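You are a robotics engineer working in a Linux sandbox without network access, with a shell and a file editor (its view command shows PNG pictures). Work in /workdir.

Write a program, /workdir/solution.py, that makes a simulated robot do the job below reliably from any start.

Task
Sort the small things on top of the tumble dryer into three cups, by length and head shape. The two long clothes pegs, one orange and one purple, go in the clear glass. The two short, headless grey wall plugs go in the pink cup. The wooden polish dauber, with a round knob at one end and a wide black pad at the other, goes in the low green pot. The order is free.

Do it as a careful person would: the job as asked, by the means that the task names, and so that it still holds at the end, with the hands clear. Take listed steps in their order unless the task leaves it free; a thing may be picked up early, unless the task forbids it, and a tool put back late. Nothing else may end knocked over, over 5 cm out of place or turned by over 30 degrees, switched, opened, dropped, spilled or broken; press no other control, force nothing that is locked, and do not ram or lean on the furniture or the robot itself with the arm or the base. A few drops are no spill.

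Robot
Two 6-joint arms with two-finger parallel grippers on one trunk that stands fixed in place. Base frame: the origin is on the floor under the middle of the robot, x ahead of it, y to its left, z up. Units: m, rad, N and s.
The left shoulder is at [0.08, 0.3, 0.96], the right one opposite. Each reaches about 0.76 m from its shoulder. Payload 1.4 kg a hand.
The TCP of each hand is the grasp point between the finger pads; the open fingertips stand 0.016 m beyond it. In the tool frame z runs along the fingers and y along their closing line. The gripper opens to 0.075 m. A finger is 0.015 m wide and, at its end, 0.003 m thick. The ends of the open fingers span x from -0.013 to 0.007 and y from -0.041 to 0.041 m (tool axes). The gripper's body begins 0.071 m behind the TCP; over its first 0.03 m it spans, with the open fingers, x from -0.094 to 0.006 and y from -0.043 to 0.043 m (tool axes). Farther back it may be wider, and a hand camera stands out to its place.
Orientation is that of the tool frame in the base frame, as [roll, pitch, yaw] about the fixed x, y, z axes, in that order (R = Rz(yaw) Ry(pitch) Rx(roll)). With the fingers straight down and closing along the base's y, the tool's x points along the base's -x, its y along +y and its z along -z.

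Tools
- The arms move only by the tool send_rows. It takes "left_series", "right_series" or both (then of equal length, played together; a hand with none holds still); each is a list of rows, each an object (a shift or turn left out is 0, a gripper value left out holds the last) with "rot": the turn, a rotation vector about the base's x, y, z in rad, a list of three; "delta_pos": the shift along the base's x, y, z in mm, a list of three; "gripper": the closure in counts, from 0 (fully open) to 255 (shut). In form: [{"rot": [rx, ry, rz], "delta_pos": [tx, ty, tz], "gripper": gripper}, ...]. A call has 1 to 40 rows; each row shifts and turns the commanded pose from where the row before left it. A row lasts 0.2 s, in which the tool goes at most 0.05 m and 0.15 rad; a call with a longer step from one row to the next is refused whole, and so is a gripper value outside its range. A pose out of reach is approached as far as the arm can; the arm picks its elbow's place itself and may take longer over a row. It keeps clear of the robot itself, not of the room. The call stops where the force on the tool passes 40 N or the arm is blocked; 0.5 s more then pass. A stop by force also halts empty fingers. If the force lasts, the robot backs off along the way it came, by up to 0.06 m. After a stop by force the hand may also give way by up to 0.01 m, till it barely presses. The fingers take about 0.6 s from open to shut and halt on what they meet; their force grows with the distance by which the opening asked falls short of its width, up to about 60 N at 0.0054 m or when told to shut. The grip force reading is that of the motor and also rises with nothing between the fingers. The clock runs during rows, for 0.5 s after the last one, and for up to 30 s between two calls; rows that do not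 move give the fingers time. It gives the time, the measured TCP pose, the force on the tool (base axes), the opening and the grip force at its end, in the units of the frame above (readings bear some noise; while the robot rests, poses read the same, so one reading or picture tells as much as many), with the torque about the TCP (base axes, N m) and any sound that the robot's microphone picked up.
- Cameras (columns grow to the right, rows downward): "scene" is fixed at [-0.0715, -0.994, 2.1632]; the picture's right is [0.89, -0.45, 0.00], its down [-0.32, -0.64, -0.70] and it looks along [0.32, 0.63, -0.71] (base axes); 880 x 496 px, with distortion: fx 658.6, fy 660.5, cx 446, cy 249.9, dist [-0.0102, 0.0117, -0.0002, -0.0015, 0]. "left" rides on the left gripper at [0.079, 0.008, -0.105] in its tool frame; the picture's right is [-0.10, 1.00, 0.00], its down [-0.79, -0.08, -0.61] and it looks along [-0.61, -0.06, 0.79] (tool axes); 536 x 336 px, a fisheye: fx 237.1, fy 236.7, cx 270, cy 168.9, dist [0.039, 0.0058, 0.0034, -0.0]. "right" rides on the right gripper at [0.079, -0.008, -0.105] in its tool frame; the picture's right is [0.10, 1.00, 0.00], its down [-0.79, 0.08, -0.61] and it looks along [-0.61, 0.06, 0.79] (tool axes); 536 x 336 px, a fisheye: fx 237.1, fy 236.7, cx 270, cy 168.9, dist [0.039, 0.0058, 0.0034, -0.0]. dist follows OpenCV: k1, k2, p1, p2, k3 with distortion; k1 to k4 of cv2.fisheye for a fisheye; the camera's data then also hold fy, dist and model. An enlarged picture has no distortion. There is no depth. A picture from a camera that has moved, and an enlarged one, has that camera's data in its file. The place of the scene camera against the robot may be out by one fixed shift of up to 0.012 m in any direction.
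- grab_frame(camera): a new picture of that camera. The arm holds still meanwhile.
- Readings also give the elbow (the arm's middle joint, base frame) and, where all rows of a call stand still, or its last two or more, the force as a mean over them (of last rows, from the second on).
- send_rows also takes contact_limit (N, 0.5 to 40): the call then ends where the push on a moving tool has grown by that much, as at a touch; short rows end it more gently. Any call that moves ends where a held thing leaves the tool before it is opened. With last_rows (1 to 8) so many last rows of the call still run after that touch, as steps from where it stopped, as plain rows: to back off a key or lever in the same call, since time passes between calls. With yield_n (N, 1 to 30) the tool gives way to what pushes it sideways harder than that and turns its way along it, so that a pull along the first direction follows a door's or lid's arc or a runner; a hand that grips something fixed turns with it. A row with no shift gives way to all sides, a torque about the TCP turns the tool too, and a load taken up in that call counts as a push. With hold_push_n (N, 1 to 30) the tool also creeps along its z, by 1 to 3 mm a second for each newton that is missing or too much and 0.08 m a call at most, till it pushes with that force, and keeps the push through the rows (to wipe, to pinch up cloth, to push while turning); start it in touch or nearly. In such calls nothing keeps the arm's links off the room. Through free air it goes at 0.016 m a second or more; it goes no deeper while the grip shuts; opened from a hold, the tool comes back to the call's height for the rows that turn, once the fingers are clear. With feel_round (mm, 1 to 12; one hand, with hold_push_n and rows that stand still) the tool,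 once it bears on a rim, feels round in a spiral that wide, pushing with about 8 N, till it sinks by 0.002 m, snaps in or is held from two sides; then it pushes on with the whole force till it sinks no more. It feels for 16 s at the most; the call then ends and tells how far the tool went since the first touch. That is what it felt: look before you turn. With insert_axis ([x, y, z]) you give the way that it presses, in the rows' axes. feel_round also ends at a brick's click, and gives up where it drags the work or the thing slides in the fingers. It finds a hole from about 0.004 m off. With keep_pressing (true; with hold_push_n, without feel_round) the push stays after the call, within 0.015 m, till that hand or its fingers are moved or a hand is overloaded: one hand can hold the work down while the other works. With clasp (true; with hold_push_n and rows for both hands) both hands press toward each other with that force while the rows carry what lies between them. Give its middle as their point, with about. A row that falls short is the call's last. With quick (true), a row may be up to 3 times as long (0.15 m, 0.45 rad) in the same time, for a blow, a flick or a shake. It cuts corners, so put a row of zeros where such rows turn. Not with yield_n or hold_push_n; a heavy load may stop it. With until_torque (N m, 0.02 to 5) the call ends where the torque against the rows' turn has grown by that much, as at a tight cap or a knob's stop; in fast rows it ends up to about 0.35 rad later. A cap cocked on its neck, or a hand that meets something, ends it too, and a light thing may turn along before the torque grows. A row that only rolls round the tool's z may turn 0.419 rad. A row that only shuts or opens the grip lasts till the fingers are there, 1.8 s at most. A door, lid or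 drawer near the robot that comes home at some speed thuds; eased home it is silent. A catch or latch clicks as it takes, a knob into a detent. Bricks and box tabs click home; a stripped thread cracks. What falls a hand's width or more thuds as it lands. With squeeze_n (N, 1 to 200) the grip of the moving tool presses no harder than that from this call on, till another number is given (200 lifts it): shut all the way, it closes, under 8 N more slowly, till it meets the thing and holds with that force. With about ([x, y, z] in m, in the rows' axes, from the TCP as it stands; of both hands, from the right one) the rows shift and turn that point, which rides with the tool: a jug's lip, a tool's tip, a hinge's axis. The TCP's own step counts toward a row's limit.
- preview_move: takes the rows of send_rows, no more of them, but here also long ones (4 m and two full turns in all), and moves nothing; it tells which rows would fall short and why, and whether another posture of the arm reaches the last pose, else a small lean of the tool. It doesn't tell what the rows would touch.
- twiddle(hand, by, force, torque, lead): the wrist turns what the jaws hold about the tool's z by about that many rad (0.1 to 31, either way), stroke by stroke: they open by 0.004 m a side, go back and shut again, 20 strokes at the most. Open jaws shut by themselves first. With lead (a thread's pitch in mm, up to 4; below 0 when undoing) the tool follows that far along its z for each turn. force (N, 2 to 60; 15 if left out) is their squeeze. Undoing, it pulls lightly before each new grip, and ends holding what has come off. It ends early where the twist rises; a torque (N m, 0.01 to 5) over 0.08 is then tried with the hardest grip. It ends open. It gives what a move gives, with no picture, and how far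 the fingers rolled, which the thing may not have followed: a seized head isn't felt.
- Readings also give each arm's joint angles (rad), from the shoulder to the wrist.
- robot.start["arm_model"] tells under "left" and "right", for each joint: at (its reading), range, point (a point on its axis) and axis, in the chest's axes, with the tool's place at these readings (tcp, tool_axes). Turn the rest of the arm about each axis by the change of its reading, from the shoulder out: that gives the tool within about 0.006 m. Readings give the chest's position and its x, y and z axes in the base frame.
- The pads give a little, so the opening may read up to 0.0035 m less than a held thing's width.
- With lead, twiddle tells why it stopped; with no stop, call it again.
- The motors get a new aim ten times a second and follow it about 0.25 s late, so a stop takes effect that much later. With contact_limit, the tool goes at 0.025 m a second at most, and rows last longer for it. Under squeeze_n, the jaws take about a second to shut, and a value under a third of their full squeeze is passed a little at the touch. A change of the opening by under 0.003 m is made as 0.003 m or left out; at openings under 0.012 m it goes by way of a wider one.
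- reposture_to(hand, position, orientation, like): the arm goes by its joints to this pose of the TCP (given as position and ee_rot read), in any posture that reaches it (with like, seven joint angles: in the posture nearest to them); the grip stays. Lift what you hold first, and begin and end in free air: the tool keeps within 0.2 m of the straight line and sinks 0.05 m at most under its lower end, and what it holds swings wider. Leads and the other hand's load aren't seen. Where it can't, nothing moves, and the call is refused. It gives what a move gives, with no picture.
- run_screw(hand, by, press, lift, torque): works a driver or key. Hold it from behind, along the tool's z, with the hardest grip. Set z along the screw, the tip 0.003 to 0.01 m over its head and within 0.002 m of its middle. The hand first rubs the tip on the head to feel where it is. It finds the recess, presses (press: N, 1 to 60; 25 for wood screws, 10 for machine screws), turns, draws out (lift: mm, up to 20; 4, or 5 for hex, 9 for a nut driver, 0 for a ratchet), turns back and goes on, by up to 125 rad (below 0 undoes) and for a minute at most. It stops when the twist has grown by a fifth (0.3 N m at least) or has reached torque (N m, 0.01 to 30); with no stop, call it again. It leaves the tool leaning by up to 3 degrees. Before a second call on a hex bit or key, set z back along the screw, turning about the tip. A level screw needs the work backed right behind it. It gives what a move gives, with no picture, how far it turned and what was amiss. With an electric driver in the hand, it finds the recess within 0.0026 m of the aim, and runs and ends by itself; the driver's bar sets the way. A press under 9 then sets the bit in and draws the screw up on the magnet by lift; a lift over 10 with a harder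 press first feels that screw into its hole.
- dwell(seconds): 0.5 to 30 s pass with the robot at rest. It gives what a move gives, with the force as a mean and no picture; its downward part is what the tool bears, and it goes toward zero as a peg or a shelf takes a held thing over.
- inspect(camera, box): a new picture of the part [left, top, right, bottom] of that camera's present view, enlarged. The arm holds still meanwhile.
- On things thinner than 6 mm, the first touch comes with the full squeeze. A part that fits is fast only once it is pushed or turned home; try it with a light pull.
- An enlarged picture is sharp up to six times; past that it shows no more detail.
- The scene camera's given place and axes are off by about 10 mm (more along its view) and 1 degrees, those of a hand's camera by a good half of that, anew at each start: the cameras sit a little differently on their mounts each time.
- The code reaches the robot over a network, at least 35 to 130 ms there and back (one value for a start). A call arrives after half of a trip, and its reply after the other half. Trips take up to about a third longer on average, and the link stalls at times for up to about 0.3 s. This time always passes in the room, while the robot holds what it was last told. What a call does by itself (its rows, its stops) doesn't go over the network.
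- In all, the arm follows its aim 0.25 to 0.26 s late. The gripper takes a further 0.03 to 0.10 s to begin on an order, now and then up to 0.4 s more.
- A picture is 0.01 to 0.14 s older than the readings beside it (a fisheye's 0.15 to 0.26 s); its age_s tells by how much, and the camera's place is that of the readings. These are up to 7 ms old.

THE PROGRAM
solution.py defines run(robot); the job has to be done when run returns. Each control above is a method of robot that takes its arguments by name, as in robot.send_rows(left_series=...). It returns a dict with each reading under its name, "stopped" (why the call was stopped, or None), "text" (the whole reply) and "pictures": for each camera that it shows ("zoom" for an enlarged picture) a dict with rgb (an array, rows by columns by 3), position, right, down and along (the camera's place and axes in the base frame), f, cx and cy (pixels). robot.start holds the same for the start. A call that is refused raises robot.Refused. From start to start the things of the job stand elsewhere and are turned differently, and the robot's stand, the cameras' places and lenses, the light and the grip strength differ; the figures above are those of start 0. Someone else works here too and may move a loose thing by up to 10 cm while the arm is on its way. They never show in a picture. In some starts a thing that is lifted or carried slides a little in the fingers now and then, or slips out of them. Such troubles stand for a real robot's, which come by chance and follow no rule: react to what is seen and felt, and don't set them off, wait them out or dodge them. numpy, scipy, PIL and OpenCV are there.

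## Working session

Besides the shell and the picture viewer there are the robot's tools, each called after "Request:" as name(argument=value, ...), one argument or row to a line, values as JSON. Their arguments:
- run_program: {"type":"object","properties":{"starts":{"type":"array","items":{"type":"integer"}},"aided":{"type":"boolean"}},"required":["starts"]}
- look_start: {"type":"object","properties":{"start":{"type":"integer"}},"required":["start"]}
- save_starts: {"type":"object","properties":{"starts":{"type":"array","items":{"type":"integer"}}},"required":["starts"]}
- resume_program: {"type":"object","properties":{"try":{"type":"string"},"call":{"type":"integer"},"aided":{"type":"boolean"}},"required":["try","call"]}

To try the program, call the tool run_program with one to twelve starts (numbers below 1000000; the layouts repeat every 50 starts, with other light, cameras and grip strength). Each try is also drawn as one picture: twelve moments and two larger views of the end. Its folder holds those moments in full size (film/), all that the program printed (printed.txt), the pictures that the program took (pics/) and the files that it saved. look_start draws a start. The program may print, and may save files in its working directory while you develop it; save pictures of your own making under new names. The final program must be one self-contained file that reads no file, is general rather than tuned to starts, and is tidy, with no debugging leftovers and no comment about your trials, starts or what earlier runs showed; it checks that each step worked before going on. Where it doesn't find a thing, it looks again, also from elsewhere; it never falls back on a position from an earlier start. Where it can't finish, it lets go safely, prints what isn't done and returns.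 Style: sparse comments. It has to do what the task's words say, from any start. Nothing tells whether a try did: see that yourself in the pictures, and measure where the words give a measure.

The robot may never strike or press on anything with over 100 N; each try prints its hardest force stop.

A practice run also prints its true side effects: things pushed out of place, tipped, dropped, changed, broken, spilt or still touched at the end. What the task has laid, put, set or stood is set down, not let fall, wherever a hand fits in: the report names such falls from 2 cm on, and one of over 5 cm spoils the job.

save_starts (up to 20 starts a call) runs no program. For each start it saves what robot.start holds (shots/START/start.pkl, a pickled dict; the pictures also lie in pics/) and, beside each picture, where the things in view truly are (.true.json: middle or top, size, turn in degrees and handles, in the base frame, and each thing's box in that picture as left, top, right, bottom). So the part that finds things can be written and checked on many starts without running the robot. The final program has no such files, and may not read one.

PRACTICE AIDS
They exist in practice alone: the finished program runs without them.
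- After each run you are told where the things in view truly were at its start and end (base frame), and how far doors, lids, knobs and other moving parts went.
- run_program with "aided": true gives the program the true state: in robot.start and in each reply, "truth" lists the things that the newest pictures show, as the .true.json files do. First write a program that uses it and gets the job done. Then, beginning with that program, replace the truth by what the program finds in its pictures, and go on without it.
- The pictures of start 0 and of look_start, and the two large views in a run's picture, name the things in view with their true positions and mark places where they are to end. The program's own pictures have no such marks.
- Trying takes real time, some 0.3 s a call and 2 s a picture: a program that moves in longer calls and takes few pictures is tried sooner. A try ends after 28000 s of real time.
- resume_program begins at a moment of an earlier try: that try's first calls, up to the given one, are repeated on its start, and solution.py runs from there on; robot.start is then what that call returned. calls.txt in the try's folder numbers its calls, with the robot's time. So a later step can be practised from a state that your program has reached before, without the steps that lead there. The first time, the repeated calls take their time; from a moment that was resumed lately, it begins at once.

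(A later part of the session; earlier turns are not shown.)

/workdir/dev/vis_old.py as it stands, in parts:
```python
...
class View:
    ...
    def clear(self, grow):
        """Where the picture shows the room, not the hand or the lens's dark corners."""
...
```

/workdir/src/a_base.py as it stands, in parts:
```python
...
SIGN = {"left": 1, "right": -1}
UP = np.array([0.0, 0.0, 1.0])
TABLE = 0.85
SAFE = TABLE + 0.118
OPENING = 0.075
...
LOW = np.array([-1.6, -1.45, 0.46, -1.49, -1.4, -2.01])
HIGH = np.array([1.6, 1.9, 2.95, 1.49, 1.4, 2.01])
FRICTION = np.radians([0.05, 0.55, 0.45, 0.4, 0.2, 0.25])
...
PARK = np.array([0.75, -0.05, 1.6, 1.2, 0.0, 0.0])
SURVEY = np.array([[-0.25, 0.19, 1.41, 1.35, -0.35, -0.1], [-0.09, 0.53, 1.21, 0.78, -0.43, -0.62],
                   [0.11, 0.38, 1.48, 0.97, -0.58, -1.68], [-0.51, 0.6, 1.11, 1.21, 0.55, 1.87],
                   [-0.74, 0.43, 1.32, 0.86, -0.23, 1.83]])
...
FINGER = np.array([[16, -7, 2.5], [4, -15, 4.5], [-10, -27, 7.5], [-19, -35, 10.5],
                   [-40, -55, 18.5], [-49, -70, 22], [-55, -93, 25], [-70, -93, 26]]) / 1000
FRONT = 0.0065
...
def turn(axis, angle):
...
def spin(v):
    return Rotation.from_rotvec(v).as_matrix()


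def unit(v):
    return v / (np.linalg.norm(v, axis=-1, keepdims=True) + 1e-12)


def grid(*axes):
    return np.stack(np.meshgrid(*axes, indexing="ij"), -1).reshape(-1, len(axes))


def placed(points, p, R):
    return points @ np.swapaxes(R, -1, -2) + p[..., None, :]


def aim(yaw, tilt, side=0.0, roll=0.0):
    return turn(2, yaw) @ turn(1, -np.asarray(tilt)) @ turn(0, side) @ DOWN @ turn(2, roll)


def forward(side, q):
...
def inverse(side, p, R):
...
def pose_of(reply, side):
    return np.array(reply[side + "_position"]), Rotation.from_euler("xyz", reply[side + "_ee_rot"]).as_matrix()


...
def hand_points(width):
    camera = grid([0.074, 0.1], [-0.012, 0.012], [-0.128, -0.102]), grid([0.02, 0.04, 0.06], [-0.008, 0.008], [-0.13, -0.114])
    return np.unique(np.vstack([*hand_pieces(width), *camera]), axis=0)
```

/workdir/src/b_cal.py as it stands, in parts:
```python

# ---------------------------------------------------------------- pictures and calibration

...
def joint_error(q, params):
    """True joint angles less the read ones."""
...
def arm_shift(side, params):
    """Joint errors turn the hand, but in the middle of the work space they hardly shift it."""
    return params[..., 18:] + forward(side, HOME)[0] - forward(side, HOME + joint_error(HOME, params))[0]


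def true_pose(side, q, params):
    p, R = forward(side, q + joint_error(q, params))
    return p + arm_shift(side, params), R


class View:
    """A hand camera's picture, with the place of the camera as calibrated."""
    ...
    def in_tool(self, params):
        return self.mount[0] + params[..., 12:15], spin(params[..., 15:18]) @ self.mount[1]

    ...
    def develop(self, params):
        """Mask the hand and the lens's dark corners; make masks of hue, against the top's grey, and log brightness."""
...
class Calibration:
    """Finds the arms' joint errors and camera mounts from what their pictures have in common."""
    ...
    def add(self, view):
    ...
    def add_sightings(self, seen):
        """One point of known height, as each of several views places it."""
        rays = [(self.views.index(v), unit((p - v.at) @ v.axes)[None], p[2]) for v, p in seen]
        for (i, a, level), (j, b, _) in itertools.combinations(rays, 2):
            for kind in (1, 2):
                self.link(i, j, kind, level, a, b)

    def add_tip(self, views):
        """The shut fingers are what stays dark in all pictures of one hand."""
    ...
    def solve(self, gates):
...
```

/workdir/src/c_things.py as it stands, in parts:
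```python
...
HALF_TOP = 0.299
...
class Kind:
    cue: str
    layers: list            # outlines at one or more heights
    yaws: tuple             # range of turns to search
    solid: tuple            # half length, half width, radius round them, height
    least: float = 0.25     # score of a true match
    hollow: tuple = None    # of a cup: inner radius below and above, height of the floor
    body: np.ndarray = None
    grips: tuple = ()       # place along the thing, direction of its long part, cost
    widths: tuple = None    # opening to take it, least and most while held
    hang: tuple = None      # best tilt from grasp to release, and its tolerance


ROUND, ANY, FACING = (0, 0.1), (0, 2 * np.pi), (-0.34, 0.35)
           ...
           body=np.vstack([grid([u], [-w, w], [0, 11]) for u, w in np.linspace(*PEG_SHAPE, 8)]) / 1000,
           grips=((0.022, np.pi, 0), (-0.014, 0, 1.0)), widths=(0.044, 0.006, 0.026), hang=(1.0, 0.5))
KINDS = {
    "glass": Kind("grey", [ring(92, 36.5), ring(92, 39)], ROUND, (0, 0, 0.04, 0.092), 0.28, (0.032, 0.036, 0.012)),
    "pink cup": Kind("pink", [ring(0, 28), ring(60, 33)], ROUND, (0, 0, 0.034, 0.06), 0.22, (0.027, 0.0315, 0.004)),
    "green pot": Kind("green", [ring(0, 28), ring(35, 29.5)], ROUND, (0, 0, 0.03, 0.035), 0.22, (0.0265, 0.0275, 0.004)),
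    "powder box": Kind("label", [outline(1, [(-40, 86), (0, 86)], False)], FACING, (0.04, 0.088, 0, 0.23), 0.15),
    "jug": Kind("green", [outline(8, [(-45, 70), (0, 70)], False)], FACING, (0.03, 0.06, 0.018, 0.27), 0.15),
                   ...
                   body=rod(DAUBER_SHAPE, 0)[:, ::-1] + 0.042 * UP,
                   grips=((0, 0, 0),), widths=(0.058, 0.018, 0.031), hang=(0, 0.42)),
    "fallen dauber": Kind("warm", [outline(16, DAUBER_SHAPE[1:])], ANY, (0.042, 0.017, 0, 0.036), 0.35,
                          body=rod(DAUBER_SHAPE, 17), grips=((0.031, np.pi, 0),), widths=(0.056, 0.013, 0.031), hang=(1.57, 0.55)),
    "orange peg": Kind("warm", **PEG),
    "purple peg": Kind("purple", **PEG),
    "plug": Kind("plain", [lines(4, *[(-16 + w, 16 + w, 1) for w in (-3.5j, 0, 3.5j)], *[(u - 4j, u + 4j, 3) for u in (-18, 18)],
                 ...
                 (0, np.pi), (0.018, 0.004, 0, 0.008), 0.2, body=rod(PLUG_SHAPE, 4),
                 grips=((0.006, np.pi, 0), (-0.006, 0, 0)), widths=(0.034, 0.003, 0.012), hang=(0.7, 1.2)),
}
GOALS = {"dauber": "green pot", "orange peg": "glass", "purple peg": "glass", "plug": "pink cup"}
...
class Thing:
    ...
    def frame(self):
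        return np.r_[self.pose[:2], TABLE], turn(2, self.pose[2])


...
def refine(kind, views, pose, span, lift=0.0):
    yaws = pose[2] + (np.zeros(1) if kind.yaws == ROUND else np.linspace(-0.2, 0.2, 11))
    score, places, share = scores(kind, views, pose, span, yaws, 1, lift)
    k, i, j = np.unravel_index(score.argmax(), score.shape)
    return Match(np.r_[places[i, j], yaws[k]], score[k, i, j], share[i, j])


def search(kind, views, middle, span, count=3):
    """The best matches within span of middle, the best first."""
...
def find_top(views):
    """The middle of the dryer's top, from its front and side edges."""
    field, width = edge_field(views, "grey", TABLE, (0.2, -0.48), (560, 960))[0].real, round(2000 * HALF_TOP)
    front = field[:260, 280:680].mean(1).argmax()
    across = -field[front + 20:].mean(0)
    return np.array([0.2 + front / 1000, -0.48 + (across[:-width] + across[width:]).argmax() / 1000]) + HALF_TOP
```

```bash
cd /workdir/src && python3 - <<'E'
s=open('c_things.py').read()
s=s.replace("grips=((0.022, np.pi, 0), (-0.014, 0, 1.0))","grips=((0.022, np.pi, 0.026, 0), (-0.014, 0, 0.03, 1.0))")
s=s.replace("grips=((0, 0, 0),)","grips=((0, 0, 0.05, 0),)").replace("grips=((0.031, np.pi, 0),), widths","grips=((0.031, np.pi, 0.046, 0),),\n                          widths")
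s=s.replace("grips=((0.006, np.pi, 0), (-0.006, 0, 0))","grips=((0.006, np.pi, 0.018, 0), (-0.006, 0, 0.018, 0))")
s=s.replace("direction of its long part, cost","direction of its long part, opening to let go, cost")
open('c_things.py','w').write(s)
E
cat > d_arm.py <<'E'


# ---------------------------------------------------------------- moving

class Trouble(Exception):
    """A step did not work out; the job looks round and goes on."""


def clearance(points, things):
    """The least distance of each set of points from these things; small flat ones count as a little farther."""
    least = np.full(points.shape[:-2], np.inf)
    flat, height = (points[..., 0] + 1j * points[..., 1]).astype(np.complex64), (points[..., 2] - TABLE).astype(np.float32)
    for thing in things:
        a, b, radius, top = thing.kind.solid
        d = (flat - np.complex64(complex(*thing.pose[:2]))) * np.complex64(np.exp(-1j * thing.pose[2]))
        beside = np.hypot(np.maximum(np.abs(d.real) - a, 0), np.maximum(np.abs(d.imag) - b, 0)) - radius
        gap = np.hypot(np.maximum(beside, 0), np.maximum(height - top, 0))
        least = np.minimum(least, gap.min(-1) + (0.006 if top < 0.02 else 0))
    return least


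def crowding(gap, wanted=0.022):
    return np.where(gap < 0.0065, 1000, 6 * np.maximum(1 - gap / wanted, 0) ** 2)


class Arm:
    def __init__(self, job, side):
        self.job, self.side = job, side
        self.sent, self.slip = self.q, np.zeros(6)
        self.load = None

    @property
    def q(self):
        return inverse(self.side, *pose_of(self.job.reply, self.side))

    @property
    def width(self):
        return self.job.reply[self.side + "_width"]

    @property
    def params(self):
        return self.job.calibration.params[self.side]

    def mirrored(self, q):
        return q * [SIGN[self.side], 1, 1, 1, SIGN[self.side], SIGN[self.side]]

    def pose(self, q=None):
        return true_pose(self.side, self.q if q is None else q, self.params)

    def joints(self, p, R):
        """The readings at which the hand truly has this pose, and by how much they pass the joints' limits."""
        true = inverse(self.side, p - arm_shift(self.side, self.params), R)
        q = true - joint_error(true - joint_error(true, self.params), self.params)
        return q, np.maximum(np.maximum(LOW - np.minimum(q, true), np.maximum(q, true) - HIGH), 0).sum(-1)

    def points(self):
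        return np.vstack([hand_points(self.width)] + ([] if self.load is None else [self.load]))

    def send(self, rows, **options):
        for k in range(0, len(rows), 40):
            self.job.reply = self.job.robot.send_rows(**{self.side + "_series": rows[k:k + 40]}, **options)
            if self.job.reply["stopped"]:
                self.sent, self.slip = self.q, np.zeros(6)
                raise Trouble(self.job.reply["stopped"])

    def grip(self, width):
        if abs(width - self.width) > 0.002:
            self.send([{"gripper": int(np.clip(round(255 * (1 - width / OPENING)), 0, 255))}], squeeze_n=SQUEEZE)

    def follow(self, path, step=0.035):
        """Move along a path of joint readings. The order leads each joint by its friction and keeps its present lag."""
        path = np.vstack([self.q, path])
        path = np.vstack([np.linspace(a, b, 4, endpoint=False) for a, b in zip(path, path[1:])] + [path[-1]])
        slips = np.array(list(itertools.accumulate(np.diff(path, axis=0), lambda s, dq: np.clip(s + dq / 0.003, -1, 1), initial=self.slip)))
        orders = self.sent + path - path[0] + FRICTION * (slips - self.slip)

        def steps(q):
            p, R = forward(self.side, q)
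            return np.diff(p, axis=0), Rotation.from_matrix(R[1:] @ R[:-1].transpose(0, 2, 1)).as_rotvec()

        shift, spun = (np.linalg.norm(s, axis=1) for s in steps(orders))
        time = np.r_[0, np.cumsum(np.maximum(shift / step, spun / (3.8 * step)) + 1e-9)]
        marks = np.linspace(0, time[-1], int(time[-1]) + 2)
        rows = [{"delta_pos": (1000 * a).tolist(), "rot": b.tolist()}
                for a, b in zip(*steps(np.column_stack([np.interp(marks, time, joint) for joint in orders.T])))]
        self.sent, self.slip = orders[-1], slips[-1]
        self.send(rows + [{}])

    def line(self, p, R, step=0.012, tries=1):
        """Go straight to a pose, and with more tries make up for what is left."""
        for k in range(tries):
            here, axes = self.pose()
            if k and np.linalg.norm(p - here) < 0.0015:
                break
            t = np.linspace(0, 1, int(np.linalg.norm(p - here) / 0.01) + 2)[1:, None]
            q = self.joints(here + t * (p - here), spin(t * Rotation.from_matrix(R @ axes.T).as_rotvec()) @ axes)[0]
            self.follow(np.clip(q, LOW - 0.02, HIGH + 0.02), step)

    def upward(self, p, R):
        """The path straight up from a pose till all is above the cups; the hand tilts outward where the arm needs it."""
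        points, path, extra = self.points(), [], 0.0
        across = turn(2, inverse(self.side, p, R)[0])[:, 1]
        for height in np.arange(0, 0.25, 0.008):
            extras = extra + np.arange(0, 0.3, 0.01)
            axes = spin(-extras[:, None] * across) @ R
            q, excess = self.joints(p + height * UP, axes)
            k = excess.argmin()
            extra = extras[k]
            path.append(np.clip(q[k], LOW, HIGH))
            if placed(points, *self.pose(path[-1]))[:, 2].min() > SAFE:
                break
        return np.array(path)

    def travel(self, goal):
        """Rise, then go to these joint readings on a bow that keeps off things and keeps a load over the top."""
        rise = self.upward(*self.pose())
        t = np.linspace(0, 1, 25)[:, None]
        bows = grid([0, -0.2, 0.2], [0, -0.08, -0.16, -0.3, -0.5, 0.2], [0, 0.25, 0.5, 0.8, -0.25], [0, -0.25], [0], [0])
        points, best = self.points()[::3], (np.inf, None)
        for bow in sorted(bows, key=np.linalg.norm):
            if np.linalg.norm(bow) > best[0]:
                break
            path = np.clip(rise[-1] + t * (goal - rise[-1]) + np.sin(np.pi * t) * bow, LOW, HIGH)
            p, R = self.pose(path)
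            cloud = placed(points, p, R)
            low = cloud[..., 2].min(-1)
            cost = np.linalg.norm(bow) + 100 * max(min(SAFE - 0.004, low[0], low[-1]) - 0.002 - low.min(), 0)
            cost += np.mean(crowding(clearance(cloud, self.job.obstacles()), 0.03))
            if self.load is not None:
                cost += self.job.exposure(placed(self.load, p, R).mean(1)) + 5 * np.mean(np.maximum(low - SAFE, 0))
            if cost < best[0]:
                best = cost, path
        if len(rise) > 2:
            self.follow(rise[1:], 0.02)
        if np.abs(goal - self.q).max() > 0.03:
            self.follow(best[1][1:], 0.038 if self.load is None else 0.028)


# ---------------------------------------------------------------- planning

SQUEEZE = 20
HOVER = 0.03
KNOB = 0.074


@dataclass
class Step:
    """A pose of the hand against a thing, to be reached straight down from rise above it."""
    cost: float
    p: np.ndarray = None
    R: np.ndarray = None
    rise: float = HOVER

    def at(self, thing):
        origin, axes = thing.frame()
        return origin + axes @ self.p, axes @ self.R


@dataclass
class Plan:
    arm: Arm
    grasp: Step
    load: np.ndarray    # the thing's points in the tool frame
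    tilt: float
    grip: tuple
    release: Step = None


def cheapest(arm, thing, steps, points, obstacles, limit=100):
    """Of these steps (costs, places, axes, rises), the cheapest that the arm reaches with the hand clear."""
    cost, p, R, rise = steps
    origin, axes = thing.frame()
    at, turned = origin + p @ axes.T, axes @ R
    q, excess = arm.joints(at, turned)
    excess += arm.joints(at + rise[:, None] * UP, turned)[1]
    cost = np.where(excess > 0, np.inf, cost + 0.4 * q[:, 4] ** 2 + 0.08 * q[:, 5] ** 2 + 3 * np.maximum(0.7 - q[:, 2], 0))
    best = Step(limit)
    for k in np.argsort(cost)[:60]:
        if cost[k] >= best.cost:
            break
        cloud = placed(points, at[k] + np.linspace(0, 0.09, 4)[:, None] * UP, turned[k])
        body = cloud[0, points[:, 2] < -0.06, 2].min() - TABLE
        total = cost[k] + crowding(min(clearance(cloud, obstacles).min(), body))
        if total < best.cost:
            best = Step(total, p[k], R[k], rise[k])
    return best


def grasp_steps(kind, grip, tilt):
    """Poses that take a thing at this grip and tilt; the first lies square to it."""
    place, way, _, cost = grip
    if kind.yaws == ROUND:
        R = aim(np.arange(0, 2 * np.pi, 0.1), tilt)
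        p, cost = KNOB * UP - R @ [-0.003, 0, 0.005], np.full(len(R), 0.5 * tilt ** 2)
    else:
        skew, side = grid([0, 0.15, -0.15, 0.3, -0.3, 0.45, -0.45, 0.6, -0.6], [0, 0.08, -0.08, 0.16, -0.16]).T
        R = aim(way + np.pi + skew, tilt, side)
        p = [place, 0, 0] - R @ [0, 0, 0.012]
        p[:, 2] = -(R[:, 2] @ hand_points(kind.widths[0])[hand_points(0)[:, 2].argsort()[:0]].T).min(1) if False else \
            -(R[:, 2] @ grid([FINGER[0, 1], FRONT], [-kind.widths[0] / 2, kind.widths[0] / 2], [FINGER[0, 0]]).T).min(1)
        cost = cost + 8 * skew ** 2 + 60 * side ** 2 + 1.5 * tilt ** 2
    return cost, p, R, np.full(len(R), HOVER)


def release_steps(kind, plan, cup, filled):
    """Poses that hold the load as deep in a cup as the hand can go, for each tilt and from each side."""
    (below, above, floor), (_, _, outside, top), margin = cup.kind.hollow, cup.kind.solid, 0.005
    floor += filled
    tilts = np.arange(-0.3, 1.4, 0.06)
    tilts = tilts[np.abs(tilts - plan.tilt - kind.hang[0]) <= kind.hang[1]]
    cloud = placed(np.vstack([plan.load, hand_points(plan.grip[2])]), np.zeros(3), aim(0, tilts))
    load = cloud[:, :len(plan.load)]
    shifts = np.linspace(-0.022, 0.022, 23) - load[..., 0].mean(1, keepdims=True)
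    radius = np.hypot(cloud[:, None, :, 0] + shifts[..., None], cloud[:, None, :, 1])
    ground = np.interp(radius, [below - margin, above - margin, above - margin + 1e-4, outside + margin, outside + margin + 1e-4],
                       [floor, top, top + margin, top + margin, margin])
    height = (ground - cloud[:, None, :, 2]).max(-1)
    foot = height + load[..., 2].min(1, keepdims=True)
    widest = np.where(cloud[:, None, :, 2] + height[..., None] < top, radius, 0).max(-1)
    cost = 70 * (foot - floor) + 40 * widest + np.where(foot > top - 0.012, np.inf, 0)
    best = np.arange(len(tilts)), cost.argmin(1)
    cost = cost[best] + 1.5 * ((tilts - plan.tilt - kind.hang[0]) / kind.hang[1]) ** 2 + 2 * np.maximum(tilts - 0.9, 0)
    yaws = np.arange(-1.6, 1.6, 0.08)[:, None]
    p = np.stack([shifts[best] * np.cos(yaws), shifts[best] * np.sin(yaws), height[best] + 0 * yaws], -1)
    return (cost + 0 * yaws).ravel(), p.reshape(-1, 3), aim(yaws, tilts).reshape(-1, 3, 3), (top + 0.014 - foot[best] + 0 * yaws).ravel()
E
python3 - <<'E'
s=open('/workdir/src/d_arm.py').read()
a=s.index("        p[:, 2] = -(R[:, 2] @ hand_points"); b=s.index("        cost = cost + 8")
s=s[:a]+"        p[:, 2] = -(R[:, 2] @ grid([FINGER[0, 1], FRONT], [-kind.widths[0] / 2, kind.widths[0] / 2], [FINGER[0, 0]]).T).min(1)\n"+s[b:]
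open('/workdir/src/d_arm.py','w').write(s)
E
cat > e_job.py <<'E'


# ---------------------------------------------------------------- the job

class Job:
    def __init__(self, robot):
        self.robot, self.reply = robot, robot.start
        self.calibration = Calibration()
        self.arms = [Arm(self, side) for side in SIGN]
        self.fixtures = {name: Thing(name, KINDS[name]) for name in ("glass", "pink cup", "green pot", "powder box", "jug", "salt")}
        self.items = [Thing(name, KINDS[name]) for name in ("dauber", "orange peg", "purple peg", "plug", "plug")]
        self.middle, self.held = None, None
        self.random = np.random.default_rng(0)

    def cup_of(self, thing):
        return self.fixtures[GOALS[thing.name]]

    def obstacles(self, *apart):
        return [t for t in [*self.fixtures.values(), *self.items] if t.pose is not None and t not in (self.held, *apart)]

    def exposure(self, places):
        """A cost for carrying the held thing near the top's edge or over a wrong cup."""
        cost = 40 * np.maximum(np.abs(places[:, :2] - self.middle).max(1) - HALF_TOP + 0.04, 0)
        for cup in self.obstacles(self.cup_of(self.held)):
            if cup.kind.hollow:
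                cost += 3 * np.clip(2.2 - np.linalg.norm(places[:, :2] - cup.pose[:2], axis=1) / cup.kind.solid[2], 0, 1)
        return cost.mean()

    # Looking

    def picture(self, arm):
        view = View(self.robot.grab_frame(camera=arm.side)["pictures"][arm.side], arm.side, self.reply, arm.params, arm.load)
        if len(self.calibration.views) < 36:
            self.calibration.add(view)
            if self.middle is not None:
                self.calibration.solve([0.006, 0.003, 0.002])
        return view

    def make_way(self, arm):
        for other in self.arms:
            if other is not arm:
                other.travel(other.mirrored(PARK))

    def survey(self):
        views = []
        for arm in self.arms:
            self.make_way(arm)
            arm.travel(arm.mirrored(SURVEY[0]))
            arm.grip(0)
            for q in arm.mirrored(SURVEY):
                arm.travel(q)
                views.append(self.picture(arm))
        if self.middle is None:
            self.calibrate(views)
        self.take_stock(views)

    def calibrate(self, views):
        calibration = self.calibration
        for side in SIGN:
            calibration.add(View(self.robot.start["pictures"][side], side, self.robot.start, calibration.params[side]))
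            calibration.add_tip([v for v in views if v.side == side])
        calibration.solve([0.06, 0.06, 0.03, 0.03, 0.015, 0.015, 0.008, 0.004, 0.004] + [0.002] * 5)
        for v in views:
            v.develop(calibration.params[v.side])
        self.middle = find_top(views)
        self.take_stock(views)
        for thing in self.obstacles():
            if thing.kind.yaws != FACING:
                level = TABLE + np.mean([layer[0] for layer in thing.kind.layers])
                matches = [(v, refine(thing.kind, [v], thing.pose, 0.01)) for v in views
                           if np.linalg.norm(thing.pose[:2] - v.at[:2]) < 1.5 * (v.at[2] - level)]
                calibration.add_sightings([(v, np.r_[m.pose[:2], level]) for v, m in matches if m.score > 0.3 and m.share > 0.7])
        calibration.solve([0.004, 0.002, 0.002, 0.002])

    def take_stock(self, views):
        for thing in [*self.fixtures.values(), *self.items]:
            thing.pose = None
        for thing in [*self.fixtures.values(), *sorted(self.items, key=lambda t: t.done)]:
            self.locate(thing, views, self.middle, HALF_TOP)

    def locate(self, thing, views, middle, span):
        """Look for a thing within span of middle, on the top and where nothing else stands."""
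        best = 1.4 if thing.done else 1.0
        thing.pose = None
        others = self.obstacles()
        for kind in (KINDS[name] for name in KINDS if name.endswith(thing.name)):
            for match in search(kind, views, middle, span, 4):
                spot = np.r_[match.pose[:2], TABLE][None]
                if match.score / kind.least > best and np.abs(spot[0, :2] - self.middle).max() < HALF_TOP:
                    if clearance(spot, others) > 0.008:
                        best, thing.kind, thing.pose = match.score / kind.least, kind, match.pose
        if thing.pose is not None:
            thing.done = False
        return thing.pose is not None

    def viewpoint(self, arm, place, taken):
        """Joint readings from which the hand's camera sees a place well, and from a new side."""
        q = arm.mirrored(self.random.uniform([-1.1, -0.4, 0.5, -0.3, -0.7, -1.9], [0.6, 1.1, 2.4, 1.42, 0.7, 1.9], (40000, 6)))
        p, R = arm.pose(q)
        at, axes = next(v for v in self.calibration.views if v.side == arm.side).in_tool(arm.params)
        at = p + R @ at
        sight = np.r_[place, TABLE] - at
        off = np.linalg.norm(np.einsum("ni,nij->nj", unit(sight), R @ axes) - unit(np.array([0, -0.33, 1])), axis=1)
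        cost = 6 * off + 8 * np.linalg.norm(sight, axis=1) + 3 * unit(sight)[:, 2] + 0.3 * np.linalg.norm(q - arm.q, axis=1)
        for v in taken:
            cost += 20 * np.maximum(0.1 - np.linalg.norm(at - v.at, axis=1), 0)
        few = np.argsort(np.where(p[:, 2] > SAFE + 0.01, cost, np.inf))[:150]
        cloud = placed(arm.points()[::2], p[few], R[few])
        cost = cost[few] + crowding(clearance(cloud, self.obstacles()), 0.04) + np.where(cloud[..., 2].min(1) < SAFE, 1000, 0)
        if self.held:
            cost += [self.exposure(spot[None]) for spot in p[few]]
        return q[few[cost.argmin()]]

    def find(self, arm, thing):
        """Look from several sides for a thing that is no longer where it was."""
        near, views = thing.pose[:2], []
        for _ in range(4):
            arm.travel(self.viewpoint(arm, near, views))
            views.append(self.picture(arm))
            if len(views) > 1 and self.locate(thing, views, near, 0.14):
                return
        raise Trouble(f"the {thing.name} is not to be seen")

    def still_there(self, thing, views):
        """Check a thing's place in the newest view and refine it. Returns by how much it seems higher, or None if it moved."""
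        seen = refine(thing.kind, views[-1:], thing.pose, 0.016)
        if seen.share < 0.25:
            return 0.0
        if seen.score < 0.8 * thing.kind.least * seen.share:
            return None
        lifts = np.linspace(-0.006, 0.006, 7) if thing.kind.hollow else [0.0]
        match, lift = max(((refine(thing.kind, views, thing.pose, 0.016, lift), lift) for lift in lifts),
                          key=lambda m: m[0].score - 1000 * m[1] ** 2)
        if np.linalg.norm((match.pose - thing.pose)[:2]) > 0.012:
            return None
        thing.pose = match.pose
        return lift

    # Planning

    def plan_release(self, thing, plan, limit=100):
        cup = self.cup_of(thing)
        filled = 0.006 * sum(t.done and self.cup_of(t) is cup for t in self.items)
        steps = release_steps(thing.kind, plan, cup, filled)
        return cheapest(plan.arm, cup, steps, np.vstack([plan.load, hand_points(plan.grip[2])]), self.obstacles(thing, cup), limit)

    def plan(self, thing):
        """The best grasp that also allows the release; else the best grasp at all; else None."""
        kind, plans = thing.kind, []
        tilts = np.arange(0, 1.35, 0.12) if kind.yaws == ROUND else np.arange(-0.45, 0.95, 0.15)
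        for arm, grip, tilt in itertools.product(self.arms, kind.grips, tilts):
            steps = grasp_steps(kind, grip, tilt)
            grasp = cheapest(arm, thing, steps, hand_points(kind.widths[0]), self.obstacles())
            if grasp.p is not None:
                plans.append(Plan(arm, grasp, (kind.body - steps[1][0]) @ steps[2][0], tilt, grip))
        plans.sort(key=lambda plan: plan.grasp.cost)
        best, limit = plans[0] if plans else None, 100
        for plan in plans:
            if plan.grasp.cost < limit:
                release = self.plan_release(thing, plan, limit - plan.grasp.cost)
                if release.p is not None:
                    best, plan.release, limit = plan, release, plan.grasp.cost + release.cost
        return best

    # Doing

    def approach(self, arm, thing, step, opening=None):
        """Come down to just above a step's pose. Returns that pose as the thing is seen from there, or None if it moved."""
        def above():
            p, R = step.at(thing)
            return arm.upward(p + step.rise * UP, R)

        arm.travel(above()[-1])
        if opening:
            arm.grip(opening)
        views = [self.picture(arm)]
        if self.still_there(thing, views) is None:
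            return None
        arm.follow(above()[::-1], 0.018)
        views.append(self.picture(arm))
        lift = self.still_there(thing, views)
        if lift is None:
            return None
        p, R = step.at(thing)
        return p + lift * UP, R

    def check_hold(self, arm):
        if not self.held.kind.widths[1] < arm.width < self.held.kind.widths[2]:
            raise Trouble(f"the {self.held.name} is not in the fingers")

    def take(self, thing):
        for _ in range(4):
            plan = self.plan(thing)
            if plan is None:
                raise Trouble(f"no grasp reaches the {thing.name}")
            arm = plan.arm
            self.make_way(arm)
            pose = self.approach(arm, thing, plan.grasp, thing.kind.widths[0])
            if pose is None:
                self.find(arm, thing)
                continue
            p, R = pose
            lying = thing.kind.yaws != ROUND
            arm.line(p + (0.014 if lying else 0.02) * UP, R, tries=3)
            arm.line(p - 0.003 * lying * UP, R, 0.006, 1 if lying else 2)
            arm.grip(0)
            self.held, arm.load = thing, plan.load
            self.check_hold(arm)
            arm.line(p + HOVER * UP, R, 0.008)
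            self.check_hold(arm)
            return plan
        raise Trouble(f"the {thing.name} does not stay in its place")

    def deliver(self, thing, plan):
        arm, cup = plan.arm, self.cup_of(thing)
        for _ in range(4):
            if plan.release is None or plan.release.p is None:
                raise Trouble(f"the {cup.name} is out of reach with this grasp")
            pose = self.approach(arm, cup, plan.release)
            self.check_hold(arm)
            if pose is None:
                self.find(arm, cup)
                plan.release = self.plan_release(thing, plan)
                continue
            p, R = pose
            arm.line(p + plan.release.rise * UP, R, tries=3)
            arm.line(p + 0.012 * UP, R, 0.01)
            arm.line(p, R, 0.005, 2)
            self.check_hold(arm)
            self.held = arm.load = None
            arm.grip(plan.grip[2])
            thing.done, thing.pose = True, cup.pose.copy() if thing.name == "dauber" else None
            arm.line(p + plan.release.rise * UP, R)
            return
        raise Trouble(f"the {cup.name} does not stay in its place")

    def recover(self):
        for arm in self.arms:
            arm.load = None
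        self.held = None
        self.survey()

    def work(self):
        self.survey()
        for _ in range(12):
            todo = [t for t in self.items if not t.done and t.pose is not None and t.failures < 3]
            if not todo:
                break
            thing = min(todo, key=lambda t: t.failures)
            try:
                self.deliver(thing, self.take(thing))
            except Trouble as trouble:
                print(f"{thing.name}: {trouble}")
                thing.failures += 1
                self.recover()
        self.survey()
        self.make_way(None)


def run(robot):
    Job(robot).work()
E
cat > z_dev.py <<'E'


# ======== development only
import pickle as _pk, time as _tm
np.set_printoptions(precision=1, suppress=True, linewidth=200)
_LOG = []
def _log(*a): _LOG.append(' '.join(map(str, a)))
class _Rec:
    def __init__(s, r): s.r, s.start, s.Refused, s.calls = r, r.start, r.Refused, []
    def __getattr__(s, n):
        def f(**k):
            out = getattr(s.r, n)(**k); s.calls.append((n, k, out)); return out
        return f
def _wrap(cls, name, after):
    f = getattr(cls, name)
    def g(self, *a, **k):
        t0 = _tm.process_time(); out = f(self, *a, **k); after(self, out, _tm.process_time() - t0, *a, **k); return out
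    setattr(cls, name, g)
def _mm(p): return np.round(np.asarray(p) * 1000, 1)
def _hook():
    _wrap(Job, 'take_stock', lambda j, o, dt, v: _log('STOCK %.0fs' % dt, ' | '.join('%s %s%s' % (t.name, None if t.pose is None else np.r_[_mm(t.pose[:2]), np.degrees(t.pose[2])].round().astype(int), '*' * t.done) for t in [*j.fixtures.values(), *j.items])))
    _wrap(Job, 'plan', lambda j, p, dt, t: _log('PLAN %.1fs' % dt, t.name, p and (p.arm.side, 'tilt %.2f' % p.tilt, p.grip[:2], 'cost %.1f' % p.grasp.cost, p.release and 'rel %.1f tilt %.2f z %.0f' % (p.release.cost, np.arccos(-p.release.R[2, 2]), p.release.p[2] * 1000))))
    _wrap(Arm, 'line', lambda a, o, dt, p, R, *x, **k: _log('   line t=%.0f' % a.job.reply['clock'], _mm(p), 'err', _mm(a.pose()[0] - p), np.degrees(Rotation.from_matrix(a.pose()[1] @ R.T).as_rotvec()), 'F', a.job.reply[a.side + '_force'], 'w', a.width))
    _wrap(Arm, 'grip', lambda a, o, dt, w: _log('   grip', w, a.width, a.job.reply[a.side + '_grasp_force']))
    _wrap(Job, 'calibrate', lambda j, o, dt, v: _log('CAL %.0fs' % dt, *[np.r_[np.degrees(p[:6]), _mm(p[18:])] for p in j.calibration.params.values()]))
    f = Job.still_there
    def st(j, thing, views):
        p0 = thing.pose.copy(); m = refine(thing.kind, views[-1:], p0, .016); out = f(j, thing, views)
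        _log('   see #%d' % sum(c[0] == 'grab_frame' for c in j.robot.calls), thing.name, 'score %.2f share %.2f' % (m.score, m.share), 'single', _mm((m.pose - p0)[:2]), 'fused', _mm((thing.pose - p0)[:2]), '%.0f°' % np.degrees((thing.pose - p0)[2]), 'lift', out and round(out * 1000)); return out
    Job.still_there = st
    g = Arm.send
    def send(a, rows, **k):
        try: g(a, rows, **k)
        except Trouble as e: _log('   STOP', len(a.job.robot.calls), e); raise
    Arm.send = send
_hook()
_run = run
def run(robot):
    rec = _Rec(robot)
    try: _run(rec)
    except BaseException:
        import traceback; _log(traceback.format_exc()); raise
    finally:
        open('log.txt', 'w').write('\n'.join(_LOG) + '\n'); _pk.dump((robot.start, rec.calls), open('calls.pkl', 'wb'))
E
cat > build.sh <<'E'
#!/bin/bash
cd /workdir/src; cat a_base.py b_cal.py c_things.py d_arm.py e_job.py > /workdir/dev/final.py
cat /workdir/dev/final.py z_dev.py > /workdir/dev/devsol.py
if [ "$1" = final ]; then cp /workdir/dev/final.py /workdir/solution.py; else cp /workdir/dev/devsol.py /workdir/solution.py; fi
E
chmod +x build.sh; ./build.sh; cd ../dev
cat > t_plan.py <<'E'
import sys,pickle,json,glob,time
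from final import *
np.set_printoptions(precision=2,suppress=True,linewidth=200)
NAMES={'glass':'tooth glass','pink cup':'pink dosing cup','green pot':'green travel pot','dauber':'polish dauber','orange peg':'orange clothes peg','purple peg':'purple clothes peg','plug':'grey wall plug'}
def truth(ths):
    T={}
    for th in ths:
        for t in th or []:
            p=t.get('centre',t.get('top')); n={'dose cup':'pink dosing cup','travel pot':'green travel pot'}.get(t['name'],t['name'])
            if not any(np.hypot(p[0]-o['xy'][0],p[1]-o['xy'][1])<.012 for o in T.get(n,[])): t['xy']=np.array(p[:2]); T.setdefault(n,[]).append(t)
    return T
def tpose(name,t):
    a=np.radians(t['yaw'])
    if 'peg' in name: return np.r_[t['xy']+.0045*np.array([np.sin(a),-np.cos(a)]),a+np.pi]
    return np.r_[t['xy'],a+np.pi/2 if name=='plug' else 0]
class R0: pass
def job_of(s):
    r=R0(); r.start=pickle.load(open(f'/workdir/shots/{s}/start.pkl','rb'))
    T=truth([(lambda d: d if isinstance(d,list) else d.get('things',d.get('truth')))(json.load(open(f))) for f in glob.glob(f'/workdir/shots/{s}/**/*.true.json',recursive=True)])
    j=Job(r); k=0
    for t in [*j.fixtures.values(),*j.items]:
        if t.name in NAMES and NAMES[t.name] in T:
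            L=T[NAMES[t.name]]; i=k if t.name=='plug' else 0; k+=t.name=='plug'
            if i<len(L): t.pose=tpose(t.name,L[i])
    w=T['tumble dryer water tank'][0]['xy']; j.middle=np.array([w[0]-.068+.3,w[1]-.198+.01])
    return j
if __name__=='__main__':
  for s in range(int(sys.argv[1]),int(sys.argv[2])):
    if s==11: continue
    j=job_of(s); out=[]; t0=time.time()
    for t in j.items:
        if t.pose is None or j.cup_of(t).pose is None: continue
        p=j.plan(t)
        if p is None: out.append(t.name[:3]+' NONE'); continue
        r=p.release
        out.append('%s %s%s %2.0f %.1f'%(t.name[:3],p.arm.side[0],'H' if p.grip[3] else ' ',np.degrees(p.tilt),p.grasp.cost)+(' RELAY' if r is None else '>%2.0f %.1f f%2.0f'%(np.degrees(np.arccos(-r.R[2,2])),r.cost,1000*((placed(p.load,r.p,r.R))[:,2].min()-j.cup_of(t).kind.hollow[2]))))
        t.done=True; t.pose=j.cup_of(t).pose if t.name=='dauber' else None
    print(s,'%.0fs'%(time.time()-t0),' | '.join(out))
E
python3 t_plan.py 0 40
```

```text
0 1s dau r  28 1.6>28 0.7 f 0 | ora r  -26 2.1>34 1.1 f 1 | pur rH -26 1.8>31 1.2 f 7 | plu l   9 0.1>34 2.1 f16 | plu l  -9 0.2>24 1.2 f 9
1 1s dau l  28 1.6>28 0.7 f 0 | ora r  -26 1.4>55 5.4 f45 | pur r  -26 1.3>55 5.2 f47 | plu l  -26 1.0>28 1.3 f 4 | plu l  -17 0.3>28 1.0 f 6
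2 1s dau r  48 1.8>52 0.8 f 0 | ora r  -17 0.8>41 1.8 f10 | pur r  -9 0.2>45 2.2 f21 | plu l  -26 1.1>38 1.7 f 8 | plu l  -9 0.1>38 1.3 f11
3 1s dau r  48 1.9>48 0.7 f 0 | ora rH -26 1.9>34 1.7 f 8 | pur r  -17 0.9>38 1.1 f 6 | plu l  -9 0.4>45 2.5 f25 | plu l  -9 0.2>45 2.1 f25
4 1s dau l  62 2.1>76 11.0 f 0 | ora lH -26 2.3>55 6.0 f52 | pur r  -26 0.8>45 1.9 f14 | plu l  17 0.9>34 2.4 f18 | plu l  17 0.3>34 1.9 f18
5 1s dau r  28 1.6>31 0.8 f 0 | ora r  -9 2.5>48 3.2 f31 | pur rH -0 1.6>45 3.4 f34 | plu l  -0 0.1>31 1.9 f13 | plu l   9 0.1>34 1.7 f16
6 1s dau l  55 2.0>58 1.0 f 0 | ora rH -17 5.0>45 2.8 f24 | pur r  -17 0.5>48 2.6 f25 | plu l   9 0.2>34 2.1 f16
7 1s dau l  48 1.8>52 0.8 f 0 | ora r  17 3.0>52 5.6 f50 | pur r  -9 1.1>45 2.2 f21 | plu l  -17 0.4>31 1.5 f 7 | plu l   9 0.2>34 1.7 f16
8 1s dau l  48 1.8>48 0.7 f 0 | ora r  -26 2.1>38 1.2 f 1 | pur rH -26 1.9>34 1.3 f 8 | plu l   9 0.2>34 2.1 f16 | plu l  -17 0.6>28 1.0 f 6
9 1s dau l  21 1.4>21 0.7 f 0 | ora r  -0 0.6>48 3.7 f37 | pur rH -26 2.4>31 1.2 f 7 | plu l   9 0.5>34 2.1 f16 | plu l  -17 0.4>28 1.0 f 6
10 1s dau l  62 2.1>76 11.0 f 0 | ora r  -26 0.8>55 5.4 f45 | pur r  -26 0.7>55 5.2 f47 | plu l  -0 0.4>58 8.2 f22 | plu l  -0 0.1>58 7.8 f22
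12 1s dau r  48 1.8>48 0.7 f 0 | ora r  -17 1.3>34 1.5 f 3 | pur r   9 0.2>48 4.2 f42 | plu l  -17 0.6>24 1.4 f 6 | plu l  -9 0.3>24 1.2 f 9
13 1s dau l  55 2.0>58 1.0 f 0 | ora r  -17 0.5>45 2.3 f16 | pur rH -17 2.2>45 2.3 f24 | plu l  -17 1.7>24 1.4 f 6 | plu l  -17 0.3>28 1.0 f 6
14 1s dau l  48 1.8>52 0.8 f 0 | ora r  -0 0.2>65 8.0 f19 | pur r  -17 2.4>58 6.2 f65 | plu l  -17 0.4>31 1.5 f 7 | plu l  -17 0.4>31 1.1 f 7
15 1s dau l  48 1.8>69 3.5 f14 | ora r  -0 0.2>48 3.7 f37 | pur r  -26 0.8>41 1.2 f 6 | plu l  -0 0.2>62 8.8 f24 | plu l  17 0.3>62 8.5 f26
16 1s dau l  34 1.7>38 0.8 f 0 | ora rH -17 2.7>38 2.0 f12 | pur r  -9 0.7>45 2.2 f21 | plu l  -17 0.4>24 1.4 f 6 | plu l  -17 0.3>28 1.0 f 6
17 1s dau r  55 2.0>58 1.0 f 0 | ora r  -17 1.9>41 1.8 f10 | pur rH -17 1.6>41 2.0 f20 | plu l  -17 0.4>24 1.4 f 6 | plu l  -17 0.6>28 1.0 f 6
18 1s dau r  62 2.1>62 1.1 f 0 | ora r  -26 3.4>38 1.2 f 1 | pur rH -17 1.8>38 1.6 f12 | plu l   9 0.2>45 2.8 f29 | plu l  -17 0.4>41 1.8 f18
19 1s dau l  41 1.8>41 0.7 f 0 | ora r  17 0.3>52 5.6 f50 | pur r  -17 2.1>38 1.1 f 6 | plu l  -9 0.2>24 1.6 f 9 | plu l  17 0.3>34 1.9 f18
20 1s dau l  41 1.8>41 0.7 f 0 | ora l  -26 0.8>55 5.4 f45 | pur rH -9 1.2>45 2.6 f27 | plu l  -17 0.4>24 1.4 f 6 | plu l  26 0.5>38 2.3 f21
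21 1s dau l  55 2.0>58 1.0 f 0 | ora r  -0 2.9>48 3.7 f37 | pur r  17 0.3>52 5.1 f50 | plu l  -9 0.1>24 1.6 f 9 | plu l  -17 0.6>28 1.0 f 6
22 1s dau r  48 1.8>62 1.7 f 0 | ora rH -9 2.1>48 3.6 f38 | pur r  -17 0.5>48 2.6 f25 | plu l  34 0.7>48 7.7 f26 | plu l  26 0.4>48 7.0 f23
23 1s dau l  41 1.8>45 0.8 f 0 | ora r  -26 1.3>34 1.1 f 1 | pur l  -26 0.8>55 5.2 f47 | plu l  -9 0.3>38 1.7 f11 | plu l  -9 0.2>38 1.3 f11
24 1s dau r  41 1.8>41 0.7 f 0 | ora r  -26 0.7>38 1.2 f 1 | pur r  -17 0.7>38 1.1 f 6 | plu l  -9 0.2>28 1.6 f 9 | plu l  -0 0.2>31 1.5 f13
25 1s dau l  41 1.8>41 0.7 f 0 | ora rH -17 2.2>38 2.0 f12 | pur r  -17 0.8>38 1.1 f 6 | plu l  -0 0.1>31 1.9 f13 | plu l  17 2.3>34 1.9 f18
26 1s dau l  41 1.8>45 0.8 f 0 | ora rH -26 1.8>48 3.7 f30 | pur r  17 2.0>52 5.1 f50 | plu l  -17 0.4>24 1.4 f 6 | plu l  -17 0.3>28 1.0 f 6
27 1s dau l  41 1.8>41 0.7 f 0 | ora r  -0 0.3>52 4.1 f45 | pur r  -17 0.7>48 2.6 f25 | plu l  -9 0.2>41 2.3 f20 | plu l  -9 0.3>41 1.9 f20
28 1s dau l  62 2.1>62 1.1 f 0 | ora r  -26 0.7>34 1.1 f 1 | pur rH -0 1.2>45 3.4 f34 | plu l  -0 0.1>31 1.9 f13 | plu l  17 0.8>34 1.9 f18
29 1s dau r  48 1.8>52 0.8 f 0 | ora r  -0 1.1>48 3.7 f37 | pur r  -26 0.6>41 1.2 f 6 | plu l  -17 0.4>31 1.5 f 7 | plu l  -17 0.6>31 1.1 f 7
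30 1s dau r  62 2.1>76 11.0 f 0 | ora r  -26 0.8>55 5.4 f45 | pur r  17 0.4>58 6.2 f67 | plu l  17 0.2 RELAY | plu l  43 1.0 RELAY
31 1s dau l  55 2.0>69 2.9 f13 | ora rH  9 1.2>48 4.7 f44 | pur r  -26 6.0>45 1.9 f14 | plu l  -26 0.8>34 1.5 f 6 | plu l  -0 0.1>34 1.5 f14
32 1s dau l  41 1.8>45 0.8 f 0 | ora rH -17 1.7>38 2.0 f12 | pur r  -26 0.9>41 1.2 f 6 | plu l  -17 0.4>24 1.4 f 6 | plu l   9 0.2>34 1.7 f16
33 1s dau r  48 1.8>52 0.9 f 0 | ora rH -26 1.9>31 1.7 f 7 | pur rH -26 1.9>31 1.2 f 7 | plu l  -17 2.9>48 3.2 f32 | plu l  -17 0.9>48 2.8 f32
34 1s dau r  55 2.0>65 2.5 f13 | ora r  -26 1.3>34 1.1 f 1 | pur r  -17 0.9>38 1.1 f 6 | plu l  -17 0.4>24 1.4 f 6 | plu l  26 0.5>38 2.3 f21
35 1s dau l  28 1.6>31 0.8 f 0 | ora r  -26 1.7>34 1.1 f 1 | pur rH -26 1.8>31 1.2 f 7 | plu l  -0 0.2>31 1.9 f13 | plu l  -17 0.3>28 1.0 f 6
36 1s dau r  48 1.8>52 0.8 f 0 | ora r  -0 1.0>48 3.7 f37 | pur rH -26 1.7>31 1.2 f 7 | plu l  -9 0.1>24 1.6 f 9 | plu l  -17 0.5>28 1.0 f 6
37 1s dau r  55 2.0>55 0.8 f 0 | ora r  -26 0.7>34 1.1 f 1 | pur r  -26 4.0>34 1.0 f 6 | plu l   9 0.2>34 2.1 f16 | plu l  -0 0.1>31 1.5 f13
38 1s dau r  55 2.0>55 1.0 f 0 | ora rH -26 1.8>31 1.7 f 7 | pur rH -26 1.8>31 1.2 f 7 | plu l  -9 0.5>31 1.6 f10 | plu l  -9 0.4>31 1.2 f10
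39 1s dau l  55 2.0>52 0.8 f 0 | ora rH -26 2.2>31 1.7 f 7 | pur rH -26 1.9>31 1.2 f 7 | plu l  -17 0.5>31 1.5 f 7 | plu l  17 0.3>34 1.9 f18
```

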